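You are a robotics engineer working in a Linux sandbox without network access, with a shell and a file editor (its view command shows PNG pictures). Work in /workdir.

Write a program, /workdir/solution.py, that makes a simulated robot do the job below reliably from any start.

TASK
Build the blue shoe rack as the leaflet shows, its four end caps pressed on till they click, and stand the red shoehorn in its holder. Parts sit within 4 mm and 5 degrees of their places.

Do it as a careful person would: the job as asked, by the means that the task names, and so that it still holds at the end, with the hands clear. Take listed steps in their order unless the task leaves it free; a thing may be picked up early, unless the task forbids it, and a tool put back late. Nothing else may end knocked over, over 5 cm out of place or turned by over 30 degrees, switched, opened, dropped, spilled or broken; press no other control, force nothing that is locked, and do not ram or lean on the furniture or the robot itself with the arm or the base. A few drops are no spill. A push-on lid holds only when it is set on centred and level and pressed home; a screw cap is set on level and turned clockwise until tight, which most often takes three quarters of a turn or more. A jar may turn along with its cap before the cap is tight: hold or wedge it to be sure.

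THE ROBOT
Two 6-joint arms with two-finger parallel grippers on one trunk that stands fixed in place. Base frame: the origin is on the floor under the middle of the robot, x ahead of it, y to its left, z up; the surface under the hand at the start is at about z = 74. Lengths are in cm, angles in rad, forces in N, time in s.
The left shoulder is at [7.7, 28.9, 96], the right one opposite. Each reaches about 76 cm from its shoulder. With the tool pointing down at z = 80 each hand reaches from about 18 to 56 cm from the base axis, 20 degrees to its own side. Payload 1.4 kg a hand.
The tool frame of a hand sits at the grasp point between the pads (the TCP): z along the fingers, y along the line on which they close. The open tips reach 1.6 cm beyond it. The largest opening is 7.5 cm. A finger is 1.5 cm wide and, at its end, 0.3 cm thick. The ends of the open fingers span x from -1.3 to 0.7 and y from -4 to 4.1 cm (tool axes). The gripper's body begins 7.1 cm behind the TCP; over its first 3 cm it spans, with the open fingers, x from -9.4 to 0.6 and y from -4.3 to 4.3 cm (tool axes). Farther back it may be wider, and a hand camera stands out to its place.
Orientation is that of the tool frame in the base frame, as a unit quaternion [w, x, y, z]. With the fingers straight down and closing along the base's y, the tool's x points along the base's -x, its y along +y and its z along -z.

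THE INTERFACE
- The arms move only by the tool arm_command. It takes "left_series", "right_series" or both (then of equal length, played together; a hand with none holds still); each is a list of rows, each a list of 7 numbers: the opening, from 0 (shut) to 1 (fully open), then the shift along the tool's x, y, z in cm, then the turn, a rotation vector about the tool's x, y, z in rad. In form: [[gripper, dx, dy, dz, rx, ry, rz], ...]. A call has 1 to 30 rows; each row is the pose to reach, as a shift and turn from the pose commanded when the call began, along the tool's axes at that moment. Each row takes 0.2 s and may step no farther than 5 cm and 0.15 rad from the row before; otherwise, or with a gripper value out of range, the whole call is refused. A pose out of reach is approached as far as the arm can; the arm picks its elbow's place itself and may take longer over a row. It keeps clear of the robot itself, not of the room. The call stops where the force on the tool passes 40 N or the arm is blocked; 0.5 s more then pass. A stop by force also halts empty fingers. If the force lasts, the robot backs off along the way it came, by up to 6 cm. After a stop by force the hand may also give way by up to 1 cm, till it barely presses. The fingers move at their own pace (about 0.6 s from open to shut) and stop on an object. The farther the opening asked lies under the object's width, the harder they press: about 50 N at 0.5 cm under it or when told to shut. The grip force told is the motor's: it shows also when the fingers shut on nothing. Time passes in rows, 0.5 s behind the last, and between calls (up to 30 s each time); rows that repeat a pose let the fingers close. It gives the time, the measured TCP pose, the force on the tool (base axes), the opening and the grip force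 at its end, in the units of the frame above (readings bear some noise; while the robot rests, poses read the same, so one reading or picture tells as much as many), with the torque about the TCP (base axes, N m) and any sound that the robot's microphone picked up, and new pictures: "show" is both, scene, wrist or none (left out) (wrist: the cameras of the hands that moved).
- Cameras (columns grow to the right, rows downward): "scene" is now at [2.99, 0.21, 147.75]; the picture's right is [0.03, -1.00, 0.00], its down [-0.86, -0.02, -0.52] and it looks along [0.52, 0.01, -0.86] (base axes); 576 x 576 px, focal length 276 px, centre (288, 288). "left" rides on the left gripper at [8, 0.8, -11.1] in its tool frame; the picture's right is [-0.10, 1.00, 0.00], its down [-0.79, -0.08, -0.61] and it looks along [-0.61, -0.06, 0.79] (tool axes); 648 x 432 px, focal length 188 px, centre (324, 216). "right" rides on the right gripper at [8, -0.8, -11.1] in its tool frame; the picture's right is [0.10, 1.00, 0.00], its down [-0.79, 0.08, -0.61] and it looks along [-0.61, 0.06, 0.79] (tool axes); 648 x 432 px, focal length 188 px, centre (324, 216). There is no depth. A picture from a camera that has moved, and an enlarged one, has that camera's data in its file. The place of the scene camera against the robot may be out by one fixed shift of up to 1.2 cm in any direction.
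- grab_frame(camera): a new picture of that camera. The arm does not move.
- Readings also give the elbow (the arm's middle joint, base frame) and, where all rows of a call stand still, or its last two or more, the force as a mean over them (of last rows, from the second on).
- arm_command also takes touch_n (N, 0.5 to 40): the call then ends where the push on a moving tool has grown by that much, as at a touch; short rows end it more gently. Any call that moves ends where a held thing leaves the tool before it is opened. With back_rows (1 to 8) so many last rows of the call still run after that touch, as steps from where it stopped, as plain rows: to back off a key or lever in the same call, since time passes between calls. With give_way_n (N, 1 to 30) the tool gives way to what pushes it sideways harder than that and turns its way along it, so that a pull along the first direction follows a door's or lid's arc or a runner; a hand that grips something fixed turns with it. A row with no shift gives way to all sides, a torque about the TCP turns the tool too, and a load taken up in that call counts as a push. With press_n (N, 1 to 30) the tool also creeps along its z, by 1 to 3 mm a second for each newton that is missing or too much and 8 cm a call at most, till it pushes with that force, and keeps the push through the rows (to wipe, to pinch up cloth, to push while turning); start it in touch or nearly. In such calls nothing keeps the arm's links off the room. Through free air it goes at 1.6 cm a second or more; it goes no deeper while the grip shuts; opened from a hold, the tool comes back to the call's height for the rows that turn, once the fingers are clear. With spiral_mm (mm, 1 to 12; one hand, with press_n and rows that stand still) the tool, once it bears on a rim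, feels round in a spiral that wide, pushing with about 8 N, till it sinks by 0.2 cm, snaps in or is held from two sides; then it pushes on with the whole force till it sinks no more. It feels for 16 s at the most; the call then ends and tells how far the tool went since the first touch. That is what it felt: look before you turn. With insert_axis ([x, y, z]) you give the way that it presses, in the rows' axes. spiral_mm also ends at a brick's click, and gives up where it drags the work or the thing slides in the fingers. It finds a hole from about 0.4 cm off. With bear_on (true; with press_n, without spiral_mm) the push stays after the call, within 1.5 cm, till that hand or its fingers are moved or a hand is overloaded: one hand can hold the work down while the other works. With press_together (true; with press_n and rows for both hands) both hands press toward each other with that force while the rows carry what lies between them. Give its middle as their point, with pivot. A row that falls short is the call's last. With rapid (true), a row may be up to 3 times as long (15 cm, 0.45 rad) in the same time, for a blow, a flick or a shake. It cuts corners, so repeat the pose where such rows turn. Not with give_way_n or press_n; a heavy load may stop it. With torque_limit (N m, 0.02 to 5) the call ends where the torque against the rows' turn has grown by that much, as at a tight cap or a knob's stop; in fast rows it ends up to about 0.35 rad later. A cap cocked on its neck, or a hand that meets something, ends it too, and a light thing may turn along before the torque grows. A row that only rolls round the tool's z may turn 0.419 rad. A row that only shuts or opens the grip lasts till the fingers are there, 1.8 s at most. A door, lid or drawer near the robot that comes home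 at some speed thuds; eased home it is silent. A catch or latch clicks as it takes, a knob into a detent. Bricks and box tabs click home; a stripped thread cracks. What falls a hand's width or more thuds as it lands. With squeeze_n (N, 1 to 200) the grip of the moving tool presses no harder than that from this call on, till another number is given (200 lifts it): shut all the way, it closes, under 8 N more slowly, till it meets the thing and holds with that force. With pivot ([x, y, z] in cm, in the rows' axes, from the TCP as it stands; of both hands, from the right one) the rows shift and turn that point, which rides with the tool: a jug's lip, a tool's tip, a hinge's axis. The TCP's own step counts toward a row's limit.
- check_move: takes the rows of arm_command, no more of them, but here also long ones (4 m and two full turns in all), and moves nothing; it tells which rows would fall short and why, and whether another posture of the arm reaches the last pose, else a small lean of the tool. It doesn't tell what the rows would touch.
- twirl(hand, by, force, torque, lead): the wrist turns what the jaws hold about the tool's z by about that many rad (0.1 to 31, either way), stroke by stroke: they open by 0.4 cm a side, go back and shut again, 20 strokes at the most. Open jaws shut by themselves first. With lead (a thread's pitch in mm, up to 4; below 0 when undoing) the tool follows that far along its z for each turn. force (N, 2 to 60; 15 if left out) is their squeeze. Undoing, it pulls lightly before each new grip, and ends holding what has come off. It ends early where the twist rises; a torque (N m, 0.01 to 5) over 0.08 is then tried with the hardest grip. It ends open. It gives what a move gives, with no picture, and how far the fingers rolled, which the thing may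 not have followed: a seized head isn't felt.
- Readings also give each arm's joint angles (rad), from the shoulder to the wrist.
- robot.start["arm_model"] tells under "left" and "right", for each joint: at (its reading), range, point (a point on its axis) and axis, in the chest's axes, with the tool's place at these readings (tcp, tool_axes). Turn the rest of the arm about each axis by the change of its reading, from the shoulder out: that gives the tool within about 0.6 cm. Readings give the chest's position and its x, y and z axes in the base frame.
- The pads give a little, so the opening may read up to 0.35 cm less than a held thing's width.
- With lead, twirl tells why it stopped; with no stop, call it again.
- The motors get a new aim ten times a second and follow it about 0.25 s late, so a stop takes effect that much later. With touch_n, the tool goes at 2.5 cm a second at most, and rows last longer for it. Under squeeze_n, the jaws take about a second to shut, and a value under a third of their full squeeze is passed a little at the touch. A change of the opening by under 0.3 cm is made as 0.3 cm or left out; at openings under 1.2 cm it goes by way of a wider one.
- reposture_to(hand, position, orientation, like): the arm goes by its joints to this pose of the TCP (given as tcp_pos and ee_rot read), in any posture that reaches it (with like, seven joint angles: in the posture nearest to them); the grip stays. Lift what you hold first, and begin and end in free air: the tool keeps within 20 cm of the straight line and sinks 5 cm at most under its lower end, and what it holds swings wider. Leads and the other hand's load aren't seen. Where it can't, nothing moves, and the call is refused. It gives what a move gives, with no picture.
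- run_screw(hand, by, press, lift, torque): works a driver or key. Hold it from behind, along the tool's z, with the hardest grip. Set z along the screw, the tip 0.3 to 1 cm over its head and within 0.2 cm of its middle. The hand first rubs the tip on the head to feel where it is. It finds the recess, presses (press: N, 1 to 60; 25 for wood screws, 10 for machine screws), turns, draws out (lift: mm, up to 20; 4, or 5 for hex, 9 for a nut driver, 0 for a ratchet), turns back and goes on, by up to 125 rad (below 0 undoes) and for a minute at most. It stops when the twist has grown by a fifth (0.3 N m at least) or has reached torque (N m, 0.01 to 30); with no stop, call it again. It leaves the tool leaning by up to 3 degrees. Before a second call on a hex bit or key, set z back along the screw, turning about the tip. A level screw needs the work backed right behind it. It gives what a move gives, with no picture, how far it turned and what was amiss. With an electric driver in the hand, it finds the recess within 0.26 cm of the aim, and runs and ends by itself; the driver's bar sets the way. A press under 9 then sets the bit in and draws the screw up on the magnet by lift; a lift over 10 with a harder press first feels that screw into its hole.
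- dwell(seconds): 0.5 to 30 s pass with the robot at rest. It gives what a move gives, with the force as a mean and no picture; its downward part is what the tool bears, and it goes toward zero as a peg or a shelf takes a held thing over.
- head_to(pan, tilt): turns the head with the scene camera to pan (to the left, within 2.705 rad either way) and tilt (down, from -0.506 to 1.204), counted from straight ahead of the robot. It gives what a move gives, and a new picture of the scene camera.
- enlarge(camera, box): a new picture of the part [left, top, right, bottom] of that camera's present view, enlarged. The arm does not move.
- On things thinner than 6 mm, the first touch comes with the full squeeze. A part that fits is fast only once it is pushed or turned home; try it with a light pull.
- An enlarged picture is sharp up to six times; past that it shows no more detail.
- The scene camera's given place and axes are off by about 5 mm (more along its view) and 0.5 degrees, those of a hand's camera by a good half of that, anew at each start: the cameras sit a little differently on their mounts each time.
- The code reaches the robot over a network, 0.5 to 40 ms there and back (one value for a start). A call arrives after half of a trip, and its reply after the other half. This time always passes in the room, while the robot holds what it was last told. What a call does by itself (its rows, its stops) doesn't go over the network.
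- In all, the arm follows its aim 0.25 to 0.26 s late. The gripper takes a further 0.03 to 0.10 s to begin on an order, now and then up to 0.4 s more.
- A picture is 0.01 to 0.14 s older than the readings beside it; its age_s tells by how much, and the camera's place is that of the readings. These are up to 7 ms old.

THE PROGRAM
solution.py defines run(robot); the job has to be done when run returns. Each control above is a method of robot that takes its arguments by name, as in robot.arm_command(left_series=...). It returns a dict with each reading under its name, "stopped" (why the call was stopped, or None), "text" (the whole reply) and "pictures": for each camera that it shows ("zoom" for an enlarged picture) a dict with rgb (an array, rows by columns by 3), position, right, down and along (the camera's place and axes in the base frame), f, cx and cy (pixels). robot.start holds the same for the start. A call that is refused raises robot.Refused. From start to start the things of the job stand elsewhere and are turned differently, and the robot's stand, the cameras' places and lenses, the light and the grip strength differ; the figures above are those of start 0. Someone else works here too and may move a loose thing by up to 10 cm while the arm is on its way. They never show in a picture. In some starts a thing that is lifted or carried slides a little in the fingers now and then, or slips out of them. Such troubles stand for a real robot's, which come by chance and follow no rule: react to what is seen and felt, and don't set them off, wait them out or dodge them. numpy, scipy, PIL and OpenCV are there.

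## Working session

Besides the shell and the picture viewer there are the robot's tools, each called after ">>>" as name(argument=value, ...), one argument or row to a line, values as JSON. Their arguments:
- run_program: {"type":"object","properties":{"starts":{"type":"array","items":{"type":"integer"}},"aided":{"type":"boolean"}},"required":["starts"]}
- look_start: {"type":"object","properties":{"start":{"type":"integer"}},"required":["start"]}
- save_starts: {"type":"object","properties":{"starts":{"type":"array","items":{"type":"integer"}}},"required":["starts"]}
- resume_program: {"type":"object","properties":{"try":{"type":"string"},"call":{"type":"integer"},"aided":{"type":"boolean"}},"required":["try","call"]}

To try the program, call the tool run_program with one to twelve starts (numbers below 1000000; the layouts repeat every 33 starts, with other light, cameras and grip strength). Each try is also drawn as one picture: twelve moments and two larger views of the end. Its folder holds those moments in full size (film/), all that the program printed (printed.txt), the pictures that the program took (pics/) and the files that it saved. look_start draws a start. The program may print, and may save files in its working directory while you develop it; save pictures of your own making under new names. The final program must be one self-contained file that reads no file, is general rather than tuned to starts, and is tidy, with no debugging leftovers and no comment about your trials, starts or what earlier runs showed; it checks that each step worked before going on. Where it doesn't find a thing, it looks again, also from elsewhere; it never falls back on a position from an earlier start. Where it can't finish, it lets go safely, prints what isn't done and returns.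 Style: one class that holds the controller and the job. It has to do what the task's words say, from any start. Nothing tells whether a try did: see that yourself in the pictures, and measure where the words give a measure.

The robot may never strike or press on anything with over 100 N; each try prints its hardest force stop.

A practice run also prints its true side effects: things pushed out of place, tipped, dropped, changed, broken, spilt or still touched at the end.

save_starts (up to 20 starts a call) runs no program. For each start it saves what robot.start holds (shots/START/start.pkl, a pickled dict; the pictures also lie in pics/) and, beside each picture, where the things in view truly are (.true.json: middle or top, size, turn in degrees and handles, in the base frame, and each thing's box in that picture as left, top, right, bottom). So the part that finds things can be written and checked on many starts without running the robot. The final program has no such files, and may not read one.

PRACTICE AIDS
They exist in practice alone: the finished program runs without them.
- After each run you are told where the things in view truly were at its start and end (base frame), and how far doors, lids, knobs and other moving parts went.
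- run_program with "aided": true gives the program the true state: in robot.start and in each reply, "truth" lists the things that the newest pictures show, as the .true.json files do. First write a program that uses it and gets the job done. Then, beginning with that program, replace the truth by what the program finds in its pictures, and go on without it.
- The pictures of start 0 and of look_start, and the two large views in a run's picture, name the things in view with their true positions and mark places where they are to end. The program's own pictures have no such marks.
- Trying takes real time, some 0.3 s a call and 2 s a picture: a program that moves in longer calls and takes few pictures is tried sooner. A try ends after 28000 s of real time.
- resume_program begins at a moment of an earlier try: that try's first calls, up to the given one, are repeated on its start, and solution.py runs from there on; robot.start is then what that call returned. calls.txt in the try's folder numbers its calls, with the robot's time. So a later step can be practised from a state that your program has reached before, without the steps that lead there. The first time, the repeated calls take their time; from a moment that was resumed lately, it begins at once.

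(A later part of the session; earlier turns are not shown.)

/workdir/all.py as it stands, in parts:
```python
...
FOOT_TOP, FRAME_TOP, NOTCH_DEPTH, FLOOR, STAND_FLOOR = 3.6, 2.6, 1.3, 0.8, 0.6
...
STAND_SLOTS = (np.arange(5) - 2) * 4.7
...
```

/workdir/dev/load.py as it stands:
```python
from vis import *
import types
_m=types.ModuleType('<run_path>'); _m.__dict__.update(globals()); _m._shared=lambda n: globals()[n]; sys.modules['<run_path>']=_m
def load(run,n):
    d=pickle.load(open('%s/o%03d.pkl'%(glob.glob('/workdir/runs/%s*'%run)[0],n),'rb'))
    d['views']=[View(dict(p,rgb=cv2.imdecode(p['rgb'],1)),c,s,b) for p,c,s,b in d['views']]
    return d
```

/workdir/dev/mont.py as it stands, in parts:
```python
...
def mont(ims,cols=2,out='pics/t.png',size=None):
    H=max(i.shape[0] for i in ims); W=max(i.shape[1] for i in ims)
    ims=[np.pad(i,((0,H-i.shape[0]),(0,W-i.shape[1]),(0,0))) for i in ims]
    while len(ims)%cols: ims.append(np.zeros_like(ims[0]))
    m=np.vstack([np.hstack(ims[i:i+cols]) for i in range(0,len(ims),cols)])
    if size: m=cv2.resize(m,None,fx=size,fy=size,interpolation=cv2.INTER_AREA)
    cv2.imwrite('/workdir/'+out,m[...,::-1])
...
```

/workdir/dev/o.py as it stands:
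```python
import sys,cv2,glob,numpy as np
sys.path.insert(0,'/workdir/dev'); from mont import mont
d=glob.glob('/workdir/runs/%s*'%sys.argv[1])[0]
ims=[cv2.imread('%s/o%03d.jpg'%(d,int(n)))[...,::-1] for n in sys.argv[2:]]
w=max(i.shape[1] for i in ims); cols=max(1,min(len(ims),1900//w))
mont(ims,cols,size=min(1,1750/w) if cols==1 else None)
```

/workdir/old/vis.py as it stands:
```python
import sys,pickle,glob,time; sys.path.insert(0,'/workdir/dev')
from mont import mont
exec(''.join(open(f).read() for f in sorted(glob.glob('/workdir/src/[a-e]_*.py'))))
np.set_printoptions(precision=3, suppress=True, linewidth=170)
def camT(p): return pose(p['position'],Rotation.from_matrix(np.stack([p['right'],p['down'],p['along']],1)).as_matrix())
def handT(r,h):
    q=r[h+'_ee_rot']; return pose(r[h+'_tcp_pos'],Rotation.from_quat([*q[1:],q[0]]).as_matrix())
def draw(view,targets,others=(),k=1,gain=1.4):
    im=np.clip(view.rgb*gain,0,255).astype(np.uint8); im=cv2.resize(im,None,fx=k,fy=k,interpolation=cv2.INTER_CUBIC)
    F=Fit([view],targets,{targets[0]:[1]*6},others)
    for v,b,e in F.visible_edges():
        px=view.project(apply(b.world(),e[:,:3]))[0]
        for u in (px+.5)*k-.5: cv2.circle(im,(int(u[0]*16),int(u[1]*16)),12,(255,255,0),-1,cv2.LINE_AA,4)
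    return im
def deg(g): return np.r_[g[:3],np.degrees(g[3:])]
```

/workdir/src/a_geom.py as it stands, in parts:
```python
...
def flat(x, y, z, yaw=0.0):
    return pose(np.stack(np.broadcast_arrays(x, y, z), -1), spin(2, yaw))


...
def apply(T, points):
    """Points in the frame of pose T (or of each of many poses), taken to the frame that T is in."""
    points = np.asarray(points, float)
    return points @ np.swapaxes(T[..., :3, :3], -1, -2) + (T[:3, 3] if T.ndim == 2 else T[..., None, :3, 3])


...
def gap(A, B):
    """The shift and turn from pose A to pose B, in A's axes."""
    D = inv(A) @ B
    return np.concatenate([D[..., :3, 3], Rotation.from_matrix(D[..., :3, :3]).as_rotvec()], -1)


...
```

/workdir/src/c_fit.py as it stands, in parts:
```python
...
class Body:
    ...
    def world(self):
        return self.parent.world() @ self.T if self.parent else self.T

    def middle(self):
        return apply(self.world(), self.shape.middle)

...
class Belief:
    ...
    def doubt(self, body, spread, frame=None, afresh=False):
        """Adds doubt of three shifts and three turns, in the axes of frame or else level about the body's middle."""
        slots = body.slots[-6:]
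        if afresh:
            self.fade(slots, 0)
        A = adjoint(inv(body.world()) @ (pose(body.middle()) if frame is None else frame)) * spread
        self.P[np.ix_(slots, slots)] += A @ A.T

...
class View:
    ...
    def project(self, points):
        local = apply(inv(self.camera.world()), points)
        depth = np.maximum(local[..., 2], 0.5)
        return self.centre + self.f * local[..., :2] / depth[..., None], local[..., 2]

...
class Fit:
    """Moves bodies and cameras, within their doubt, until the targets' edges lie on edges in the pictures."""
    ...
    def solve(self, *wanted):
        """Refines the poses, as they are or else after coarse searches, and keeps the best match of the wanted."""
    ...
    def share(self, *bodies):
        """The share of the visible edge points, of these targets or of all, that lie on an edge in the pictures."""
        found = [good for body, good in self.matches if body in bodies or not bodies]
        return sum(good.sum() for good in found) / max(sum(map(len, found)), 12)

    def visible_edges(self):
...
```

```bash
cd /workdir; grep -n -A14 "fit_part rail(0.0 -2.0 2.9|0) c81" runs/019_start1/log.txt | cut -c1-420; echo ...; sed -n '/review  c90/,/fit_part rail(0.0 2.0/p' runs/019_start1/log.txt | cut -c1-200 | head -50; echo; sed -n '/fit_part end cap(13.5 9.8 18.4|0) c497/,/LOWER end cap/p' runs/019_start1/log.txt | cut -c1-200
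```

```text
80:   16 fit_part rail(0.0 -2.0 2.9|0) c81
81-   16  pick Plan(0.2 left RAIL@(54.0 31.5 76.6|h-8 t10 l0) ->(40.1 -1.7 77.0|-29)) c81
82-   16   path left 2 to (53.1 31.6 81.5|h-8 t10 l0) gaps [2.5 2.5]
83-   17   obs#26 OK TRAY 0.83/566 moved 0.08 
84-   17   settle x2 [-0.1   0.04  0.09]
85-   17   obs#27 OK TRAY 0.78/333 moved 0.07 
86-   17   fingers 0 -> 1.18 F [3.7 0.7 2.7]
87-   17  checkpoint 89 insert
88-   17  insert left rail(0.0 -2.0 2.9|0) c89
89-   17   path left 3 to (39.9 -1.7 81.0|h-29 t10 l-0) gaps [1.88 2.  ]
90-   17   cmd 24 {} at [54.83 31.59 86.46] lag [ -7.51 -25.38  -3.82] F [ 1.4  0.  -0.7] w 0.0 stopped in row 9 (left hand): the held thing left the tool; the commanded pose is now the measured one | stopped in row 9 (left hand): the held thing left the tool; the commanded pose is now the measured one
91-   17   !! Setback the left arm was stopped on its way
92-   17  !! Setback the left arm was stopped on its way
93-   17 checkpoint 90 review
94-   17 review  c90
...
   17 review  c90
   17  path left 2 to (36.0 31.0 114.0|h-0 t54 l-0) gaps [2.5 2.5]
   17  obs#28 OK FOOT 0.89/1386 moved 0.04 
   18  obs#29 OK TRAY 0.81/909 moved 0.08 
   18  obs#30 OK STAND 0.98/263 moved 0.02 
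   18  obs#31 OK FRAME 0.98/378 moved 0.01  | FRAME err [-0.25 -0.12  0.  ]
   18  obs#32 OK FRAME 0.80/386 moved 0.01  | FRAME err [-0.26  0.12  0.  ]
   18  obs#33 OK CAP 0.91/173 moved 0.00 
   18  obs#34 OK CAP 0.90/172 moved 0.01 
   18  obs#35 OK CAP 0.95/172 moved 0.01 
   18  find CAP(0.0 0.0 0.0|0)  None => False
   18 checkpoint 101 fit_part
   18 fit_part rail(0.0 -2.0 2.9|0) c101
   18  checkpoint 101 insert
   18  insert left rail(0.0 -2.0 2.9|0) c101
   18   path left 2 to (40.0 -1.6 81.0|h-29 t10 l-0) gaps [2.5 2. ]
   18   !! Setback the rail slipped out of the fingers
   18  !! Setback the rail slipped out of the fingers
   18 checkpoint 103 review
   18 review  c103
   18  path left 2 to (36.0 31.0 114.0|h-0 t54 l-0) gaps [2.5 2.5]
   19  obs#36 OK FOOT 0.89/1386 moved 0.01 
   19  obs#37 OK TRAY 0.81/909 moved 0.02 
   19  obs#38 OK STAND 0.98/263 moved 0.00 
   19  obs#39 OK FRAME 0.98/378 moved 0.00  | FRAME err [-0.25 -0.12  0.  ]
   19  obs#40 OK FRAME 0.79/386 moved 0.00  | FRAME err [-0.26  0.12  0.  ]
   19  obs#41 OK CAP 0.92/173 moved 0.00 
   19  obs#42 OK CAP 0.91/172 moved 0.00 
   19  obs#43 OK CAP 0.95/172 moved 0.00 
   19  find CAP(0.0 0.0 0.0|0)  None => False
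   20 checkpoint 114 fit_part
   20 fit_part rail(0.0 -2.0 2.9|0) c114
   20  pick Plan(0.2 left RAIL@(53.1 25.4 76.6|h-8 t10 l0) ->(40.1 -1.7 77.0|-29)) c114
   20   path left 2 to (52.2 25.5 81.5|h-8 t10 l0) gaps [2.5 2.5]
   20   obs#44 OK TRAY 0.73/611 moved 0.06 
   20   settle x2 [-0.09  0.07 -0.08]
   20   obs#45 OK TRAY 0.78/393 moved 0.10 
   21   settle x2 [ 0.04 -0.02  0.01]
   21   fingers 0 -> 1.18 F [-9.   0.8  2.3]
   21  checkpoint 125 insert
   21  insert left rail(0.0 -2.0 2.9|0) c125
   21   path left 3 to (40.1 -1.7 80.8|h-29 t10 l-0) gaps [1.77 2.  ]
   21   obs#46 OK FOOT 0.86/1725 RAIL 0.93/256 moved 0.08 0.06  | RAIL err [-0.1   0.06  0.07]
   21   miss 0.85 [-0.42  0.03  2.25 -0.17  0.48  2.29]
   21   settle x5 [ 0.04  0.05  0.06 -0.02 -0.06  0.02]
   21   obs#47 OK FOOT 0.87/1672 RAIL 0.96/259 moved 0.11 0.02  | RAIL err [-0.05  0.01  0.05]
   21   miss 0.15 [-0.03 -0.07  0.13 -0.06 -0.14 -0.02]
   21   settle x1 [ 0.05  0.01 -0.01  0.05 -0.01  0.04]
   21   LOWER rail from [ 0.05  0.01  0.34  0.05 -0.01  0.39] got 1.28 of 1.3 trail [-0.01  0.04  0.02] F [-0.2 -0.5  1.8] -> [-3.2  1.9  3.3]
   21  checkpoint 144 let_go

   86 fit_part end cap(13.5 9.8 18.4|0) c497
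   86  pick Plan(5.0 right CAP@(53.2 -38.3 75.8|h-90 t44 l0) ->(57.6 2.2 92.4|-29)) c497
   86   path right 3 to (53.2 -34.8 79.4|h-90 t44 l0) gaps [2.5  1.81]
   86   obs#110 OK CAP 0.91/152 moved 0.08 
   86   settle x2 [-0.09 -0.06  0.13]
   87   obs#111 FAIL CAP 0.42/135 moved 0.00 
   87   fingers 0 -> 1.92 F [1.8 2.4 1.9]
   87  checkpoint 507 insert
   87  insert right end cap(13.5 9.8 18.4|0) c507
   87   path right 4 to (57.1 1.7 97.8|h46 t44 l-0) gaps [2.5 2. ]
   91   obs#112 OK FOOT 0.89/197 CAP 0.61/322 POST 0.00/0 moved 0.29 0.13 
   91   miss 0.92 [-0.27 -0.61  2.11]
   91   settle x4 [-0.05 -0.06 -0.08]
   93   obs#113 FAIL FOOT 0.88/341 CAP 0.54/351 POST 0.00/0 moved 0.00 0.00 
   98   obs#114 FAIL FOOT 0.89/343 CAP 0.55/353 POST 0.00/0 moved 0.00 0.00 
   98   !! Setback the end cap and its seat are not to be seen
   98  !! Setback the end cap and its seat are not to be seen
   98 checkpoint 526 review
   98 review  c526
   98  path right 2 to (36.0 -31.0 114.0|h0 t54 l0) gaps [0.27 2.5 ]
   98  obs#115 OK FOOT 0.87/1183 moved 0.04 
   99  obs#116 OK TRAY 0.77/959 moved 0.00 
   99  obs#117 OK STAND 0.99/294 moved 0.00 
   99  obs#118 OK CAP 0.92/172 moved 0.00 
   99  obs#119 OK CAP 0.94/172 moved 0.00 
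   99  find CAP(0.0 0.0 0.0|0)  None => False
   99 checkpoint 534 fit_part
   99 fit_part end cap(13.5 9.8 18.4|0) c534
   99  checkpoint 534 insert
   99  insert right end cap(13.5 9.8 18.4|0) c534
   99   path right 2 to (39.7 -10.4 90.7|h-119 t44 l-0) gaps [2.5 2.5]
  103   obs#120 OK FOOT 0.85/911 CAP 0.70/240 POST 0.00/0 moved 0.12 0.25 
  103   settle x6 [-16.52 -17.82   2.14]
  106   obs#121 OK FOOT 0.85/889 CAP 0.65/252 POST 0.00/0 moved 0.25 0.01 
  106   settle x6 [-16.1  -17.64   1.86]
  109   obs#122 OK FOOT 0.85/890 CAP 0.67/254 POST 0.00/0 moved 0.07 0.01 
  109   settle x6 [-15.94 -17.91   1.52]
  111   obs#123 OK FOOT 0.85/871 CAP 0.63/254 POST 0.00/0 moved 0.03 0.01 
  112   settle x6 [-15.89 -18.13   1.2 ]
  114   obs#124 OK FOOT 0.86/856 CAP 0.69/252 POST 0.00/0 moved 0.11 0.00 
  114   settle x6 [-15.92 -18.58   0.94]
  114   LOWER end cap from [-15.92 -18.58   1.29] got -0.19 of 1.5 trail [ 3.16 -6.07  7.38] F [-3.7 -1.3 -1.5] -> [2.9 3.2 0.7]
```

```bash
cd /workdir && for s in 6 8; do echo == $s; grep -E "fit_part|LOWER|Setback|FAIL|Trace|heard|stopped|reach|press|shift|end calls" runs/019_start$s/log.txt | grep -v checkpoint | cut -c1-170; done
```

```text
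== 6
   14  shift Plan(0.0 right FRAME@(33.4 -6.9 76.2|h90 t0 l0) ->(25.0 -28.0 74.0|0)) c31
   15  shift Plan(0.0 right FOOT@(48.5 -10.0 76.5|h-12 t0 l0) ->(39.0 -5.0 74.0|-50)) c50
   15    obs#20 FAIL FOOT 0.13/1051 moved 0.00 
   15    !! Setback the foot is not where it was
   15   !! Setback the foot is not where it was
   15  !! Setback the foot is not where it was
   16  obs#21 FAIL FOOT 0.21/1333 moved 0.00 
   19  shift Plan(0.0 left FOOT@(45.7 17.6 76.5|h-16 t0 l0) ->(39.0 -5.0 74.0|-50)) c67
   19 fit_part rail(0.0 6.0 2.9|0) c86
   21   LOWER rail from [-0.06  0.06  0.34 -0.08  0.04  0.38] got 1.23 of 1.3 trail [ 0.13 -0.    0.08] F [-5.3  4.   1. ] -> [-1.1 -0.2  1.6]
   21 fit_part rail(0.0 2.0 2.9|0) c118
   23   LOWER rail from [-0.09 -0.07  0.31 -0.03 -0.01  0.38] got 1.20 of 1.3 trail [ 0.05 -0.06  0.1 ] F [ 3.  -1.8  0.7] -> [-0.8 -0.4  1.2]
   25 fit_part rail(0.0 -6.0 2.9|0) c150
   30   LOWER rail from [-0.02  0.03  0.49 -0.05  0.    0.34] got 1.11 of 1.3 trail [-0.06 -0.01  0.19] F [-0.6 -0.1  2.5] -> [-0.2  0.5  1.9]
   31 fit_part rail(0.0 -2.0 2.9|0) c185
   36   LOWER rail from [-0.05  0.02  0.55 -0.1  -0.02  0.45] got 1.18 of 1.3 trail [ 0.02 -0.05  0.11] F [-2.   2.1  2.2] -> [-0.8  0.6  1.8]
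   38 fit_part post(13.5 9.8 0.8|0) c216
   43   LOWER post from [ 0.07 -0.03  0.15] got 0.06 of 2.8 trail [-0.04 -0.03  0.36] F [9.  4.7 1. ] -> [4.5 3.5 6.8]
   43   LOWER post from [-0.01 -0.01  0.28] got 2.52 of 2.8 trail [ 0.01 -0.03  0.28] F [7.6 4.6 2. ] -> [1.7 1.4 2. ]
   44 fit_part post(-13.5 9.8 0.8|0) c279
   45   LOWER post from [ 0.06 -0.    0.31] got 2.55 of 2.8 trail [ 0.05 -0.02  0.25] F [3.4 4.8 1.5] -> [-0.2 -0.4  2.8]
   45 fit_part post(13.5 -9.8 0.8|0) c322
   47   LOWER post from [-0.02 -0.01  0.38] got 2.67 of 2.8 trail [-0.04 -0.01  0.13] F [0.8 0.4 1. ] -> [-0.6  1.1  4. ]
   47 fit_part post(-13.5 -9.8 0.8|0) c360
   53   LOWER post from [-0.02  0.04  0.42] got 2.84 of 2.8 trail [ 0.05  0.03 -0.04] F [-0.7 -0.4  1.6] -> [ 0.2 -1.6  1.2]
   58 fit_part side frame(13.5 0.0 15.8|0) c412
   60   LOWER side frame from [-0.02  0.02  0.35 -0.03  0.04  0.34] got 3.77 of 4.1 trail [0.06 0.02 0.33] F [4.6 2.2 0.9] -> [0.  0.8 0.9]
   60 fit_part side frame(-13.5 0.0 15.8|180) c450
   74   LOWER side frame from [-0.01 -0.06  0.18 -0.04 -0.02  0.26] got 3.86 of 4.1 trail [-0.11  0.02  0.22] F [3.2 5.8 1.7] -> [-0.5 -0.6  0.7]
   81 fit_part end cap(13.5 9.8 18.4|0) c508
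   88   LOWER end cap from [-0.03 -0.01  0.31] got 1.10 of 1.5 trail [0.2  0.17 0.4 ] F [-0.7 -0.6 -1.5] -> [-5.9 -2.4 -1.7]
   88   cmd 10 {} at [55.58 -7.83 94.8 ] lag [-0.12 -0.19 -0.63] F [-3.3 -1.2  1.9] w 1.93 None | heard: snap
   88  press right  => False
   89 fit_part end cap(-13.5 9.8 18.4|0) c553
   89   obs#113 FAIL CAP 0.18/127 moved 0.00 
   96   LOWER end cap from [-0.04 -0.09  0.2 ] got 1.30 of 1.5 trail [0.1  0.31 0.21] F [4.2 8.3 2.4] -> [4.4 6.6 3.5]
   96   cmd 3 {} at [37.47 12.82 94.6 ] lag [-1.18 -1.79 -2.33] F [ 1.3  0.6 17. ] w 1.89 None | heard: snap
   96  press right  => False
   97 fit_part end cap(13.5 -9.8 18.4|0) c598
  106   LOWER end cap from [-0.07  0.04  0.25] got 1.38 of 1.5 trail [0.05 0.08 0.12] F [3.6 0.4 1.9] -> [4.6 0.9 7.7]
  106   cmd 3 {} at [ 40.97 -20.78  94.15] lag [-0.49 -0.29 -0.9 ] F [-1.9 -0.6 19.3] w 1.89 None | heard: snap
  106   cmd 3 {} at [ 41.15 -20.85  94.16] lag [-1.21 -0.44 -2.53] F [-3.  -0.1 16.9] w 1.93 stopped in row 3 (right hand): the force on the tool passed its limit at 41 N
  106  press right  => False
  111 fit_part end cap(-13.5 -9.8 18.4|0) c639
  119   LOWER end cap from [-0.    0.12  0.3 ] got 1.33 of 1.5 trail [-0.07  0.06  0.18] F [2.5 2.9 1.2] -> [2.  3.6 2.6]
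  119   cmd 3 {} at [22.64  0.11 94.46] lag [ 0.63 -1.14 -1.25] F [-1.5 -1.7 20.8] w 1.93 None | heard: snap / stops so far: 1, the hardest at 41 N
  119  press right  => False
  123 fit_part rail(0.0 6.0 17.8|0) c678
  126   LOWER rail from [-0.02  0.03  0.28 -0.06 -0.    0.34] got 1.25 of 1.3 trail [0.06 0.03 0.05] F [ 5.7 -3.3  1.3] -> [ 5.7 -4.2  1.3]
  127 fit_part rail(0.0 2.0 17.8|0) c719
  129   LOWER rail from [ 0.05  0.04  0.24 -0.01 -0.01  0.26] got 1.20 of 1.3 trail [ 0.   -0.09  0.1 ] F [ 6.5 -6.5  1.6] -> [ 1.3 -1.3 -1.1]
  130 fit_part rail(0.0 -6.0 17.8|0) c753
  141   LOWER rail from [-0.   -0.    0.23 -0.04 -0.03  0.31] got 1.38 of 1.3 trail [-0.   -0.04 -0.08] F [ 5.3 -6.7  1.8] -> [ 5.2 -7.   1.4]
  145 fit_part rail(0.0 -2.0 17.8|0) c789
  150   LOWER rail from [-0.01  0.01  0.1  -0.02 -0.01  0.19] got 1.26 of 1.3 trail [0.08 0.05 0.04] F [ 7.2 -6.7  1.8] -> [ 5.1 -5.4  1.6]
  154 fit_part shoehorn(15.8 -4.0 0.8|0) c825
  155   obs#150 FAIL HORN 0.21/126 STAND 0.99/192 moved 0.00  | HORN err [-0.01  0.52 -0.01]
  155   !! Setback the shoehorn is not where it was
  155  !! Setback the shoehorn is not where it was
  156 fit_part shoehorn(15.8 -4.0 0.8|0) c834
  156   obs#154 FAIL HORN 0.22/125 STAND 0.99/193 moved 0.00  | HORN err [-0.03  0.51 -0.01]
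  156   !! Setback the shoehorn is not where it was
  156  !! Setback the shoehorn is not where it was
  157 fit_part shoehorn(15.8 -4.0 0.8|0) c841
  157   obs#158 FAIL HORN 0.19/124 STAND 0.99/195 moved 0.00  | HORN err [-0.03  0.51 -0.01]
  157   !! Setback the shoehorn is not where it was
  157  !! Setback the shoehorn is not where it was
  157 end calls 844
== 8
   15  shift Plan(0.4 right FRAME@(45.8 -10.6 76.2|h3 t0 l0) ->(25.0 -28.0 74.0|0)) c29
   16  shift Plan(1.3 right FOOT@(48.1 -3.7 76.5|h3 t20 l0) ->(38.0 5.0 74.0|-57)) c49
   16 fit_part rail(0.0 6.0 2.9|0) c67
   19   LOWER rail from [ 0.12 -0.03  0.35  0.1  -0.04  0.28] got 1.14 of 1.3 trail [-0.01  0.02  0.17] F [-6.5  4.1  0.1] -> [ 0.2 -1.4  0.9]
   19 fit_part rail(0.0 2.0 2.9|0) c103
   21   LOWER rail from [ 0.08 -0.06  0.33  0.06 -0.07  0.28] got 1.18 of 1.3 trail [ 0.03 -0.05  0.12] F [ 2.2 -1.4  0.6] -> [-3.   0.9  1.2]
   22 fit_part rail(0.0 -2.0 2.9|0) c138
   26   LOWER rail from [-0.05 -0.04  0.35 -0.05 -0.04  0.49] got 1.23 of 1.3 trail [0.02 0.   0.08] F [-4.2  2.8 -0.4] -> [-0.4 -0.2  2.7]
   29 fit_part rail(0.0 -6.0 2.9|0) c170
   32   LOWER rail from [-0.04 -0.03  0.41 -0.   -0.    0.39] got 1.28 of 1.3 trail [-0.05 -0.04  0.02] F [-2.8  2.   0.8] -> [-1.6  0.3  4. ]
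   34 fit_part post(-13.5 9.8 0.8|0) c201
   38   LOWER post from [0.08 0.06 0.6 ] got 2.73 of 2.8 trail [0.07 0.05 0.08] F [0.1 0.  2.1] -> [-1.9 -2.1  2.2]
   38 fit_part post(13.5 9.8 0.8|0) c241
   38   obs#54 FAIL POST 0.31/125 STAND 0.34/153 moved 0.00  | POST err [ 0.44  0.27 -0.08]
   39   LOWER post from [0.02 0.03 0.27] got 2.39 of 2.8 trail [ 0.   -0.07  0.4 ] F [5.6 4.7 0.9] -> [-3.1 -2.3  0.5]
   40 fit_part post(-13.5 -9.8 0.8|0) c283
   40   obs#60 FAIL POST 0.38/117 STAND 0.28/114 moved 0.00  | POST err [ 0.5   0.24 -0.08]
   45   LOWER post from [0.02 0.06 0.38] got 2.71 of 2.8 trail [-0.04  0.05  0.09] F [-1.2  0.1  1.4] -> [ 0.3 -0.5  3.5]
   48 fit_part post(13.5 -9.8 0.8|0) c319
   55   LOWER post from [0.   0.06 0.4 ] got -0.02 of 2.8 trail [0.09 0.32 0.44] F [0.3 0.1 1.9] -> [-2.2 -1.5  7.7]
   61   LOWER post from [0.02 0.04 0.45] got 2.77 of 2.8 trail [ 0.06 -0.07  0.03] F [ 0.1 -0.1  2.5] -> [-0.4 -0.3  2.2]
   66 fit_part side frame(-13.5 0.0 15.8|180) c384
   71   LOWER side frame from [0.06 0.09 0.43 0.1  0.03 0.4 ] got 0.23 of 4.1 trail [ 0.81 -0.11  0.89] F [ 0.  -0.3  0.3] -> [-2.1  0.7 20.3]
   78   LOWER side frame from [ 0.02 -0.04  0.49 -0.02  0.04  0.46] got 0.16 of 4.1 trail [ 0.91 -0.19  0.94] F [-1.6 -0.1  0.2] -> [-0.9  1.2 19.5]
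   79   LOWER side frame from [ 0.    0.04  0.45 -0.02  0.07  0.37] got 4.02 of 4.1 trail [-0.02 -0.07  0.09] F [-0.2 -0.7  1.6] -> [ 0.  -0.2  0.9]
   84 fit_part side frame(13.5 0.0 15.8|0) c456
   91   LOWER side frame from [0.04 0.01 0.29 0.04 0.02 0.35] got 3.82 of 4.1 trail [0.06 0.02 0.28] F [6.  4.4 1. ] -> [1.3 1.3 0.9]
   92 fit_part end cap(-13.5 9.8 18.4|0) c509
   93   obs#101 FAIL CAP 0.30/149 moved 0.00 
  102   LOWER end cap from [-0.02  0.03  0.49] got 1.31 of 1.5 trail [ 0.18 -0.19  0.19] F [-0.3  0.6  2.4] -> [ 0.2 -0.4  4. ]
  102   cmd 3 {} at [39.45 21.43 94.55] lag [-1.49  1.86 -1.66] F [-2.8  0.  16.4] w 1.93 None | heard: snap
  102  press left  => False
  103 fit_part end cap(13.5 9.8 18.4|0) c554
  111   LOWER end cap from [-0.02  0.04  0.32] got 1.35 of 1.5 trail [0.13 0.03 0.15] F [8.  4.7 1.1] -> [5.8 4.5 1.1]
  111   cmd 3 {} at [53.92 -1.55 94.37] lag [-2.49 -1.7  -2.97] F [-1.1  0.7 14.3] w 1.93 None | heard: snap
  111  press right  => False
  111 fit_part end cap(-13.5 -9.8 18.4|0) c601
  116   obs#112 FAIL FOOT 0.79/1338 CAP 0.55/274 POST 0.90/168 moved 0.00 0.00 
  122   obs#113 FAIL FOOT 0.80/1338 CAP 0.56/273 POST 0.91/169 moved 0.00 0.00 
  122   !! Setback the end cap and its seat are not to be seen
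  122  !! Setback the end cap and its seat are not to be seen
  122 fit_part end cap(-13.5 -9.8 18.4|0) c628
  127   obs#118 FAIL FOOT 0.81/1282 CAP 0.57/269 POST 0.93/175 moved 0.00 0.00 
  136   LOWER end cap from [-0.04  0.04  0.37] got 1.39 of 1.5 trail [0.07 0.06 0.11] F [2.6 6.3 1.9] -> [2.2 4.9 4.1]
  136   cmd 3 {} at [22.78 11.22 94.94] lag [-0.47 -1.12 -1.26] F [-1.7 -3.2 12.1] w 1.93 None | heard: snap
  136   cmd 3 {} at [22.91 11.53 94.81] lag [-1.84 -3.42 -4.  ] F [-2.4 -5.1 13.9] w 1.93 stopped in row 3 (right hand): the force on the tool passed its limit at 40 N (t
  136  press right  => False
  141 fit_part end cap(13.5 -9.8 18.4|0) c666
  150   LOWER end cap from [ 0.06 -0.    0.26] got 1.25 of 1.5 trail [0.17 0.03 0.25] F [3.5 2.4 1.2] -> [2.4 2.2 4.1]
  150   cmd 3 {} at [ 37.9  -11.86  94.2 ] lag [-1.32  0.58 -1.55] F [-1.5 -0.4 22.3] w 1.89 None | heard: snap / stops so far: 1, the hardest at 40 N
  150  press right  => False
  155 fit_part rail(0.0 6.0 17.8|0) c711
  157   LOWER rail from [ 0.03  0.02  0.05 -0.01 -0.    0.2 ] got 1.30 of 1.3 trail [-0.07  0.   -0.01] F [ 6.9 -5.2  1.7] -> [ 6.6 -3.7  2.4]
  161 fit_part rail(0.0 2.0 17.8|0) c746
  165   LOWER rail from [-0.02  0.05  0.32 -0.1  -0.01  0.34] got 1.05 of 1.3 trail [ 0.04 -0.02  0.25] F [ 4.5 -3.8  1.5] -> [ 0.9 -1.3  0.9]
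  166 fit_part rail(0.0 -2.0 17.8|0) c780
  168   LOWER rail from [-0.07 -0.04  0.35  0.03  0.03  0.28] got 1.01 of 1.3 trail [0.01 0.01 0.3 ] F [ 5.  -4.8  0.4] -> [-1.6  0.   0.4]
  169 fit_part rail(0.0 -6.0 17.8|0) c817
  177   LOWER rail from [0.05 0.07 0.23 0.01 0.04 0.22] got 1.09 of 1.3 trail [ 0.04 -0.06  0.21] F [ 3.1 -3.4  0.9] -> [0.2 0.3 1.6]
  181 fit_part shoehorn(15.8 -4.0 0.8|0) c851
  181   obs#148 FAIL HORN 0.28/121 STAND 0.98/209 moved 0.00  | HORN err [ 0.34  0.78 -0.01]
  181   !! Setback the shoehorn is not where it was
  181  !! Setback the shoehorn is not where it was
  182 fit_part shoehorn(15.8 -4.0 0.8|0) c862
  182   obs#152 FAIL HORN 0.27/130 STAND 1.00/211 moved 0.00  | HORN err [ 0.3   0.77 -0.01]
  182   !! Setback the shoehorn is not where it was
  182  !! Setback the shoehorn is not where it was
  183 fit_part shoehorn(15.8 -4.0 0.8|0) c871
  183   obs#156 FAIL HORN 0.29/129 STAND 0.97/207 moved 0.00  | HORN err [ 0.3   0.77 -0.01]
  183   !! Setback the shoehorn is not where it was
  183  !! Setback the shoehorn is not where it was
  183 end calls 876
```

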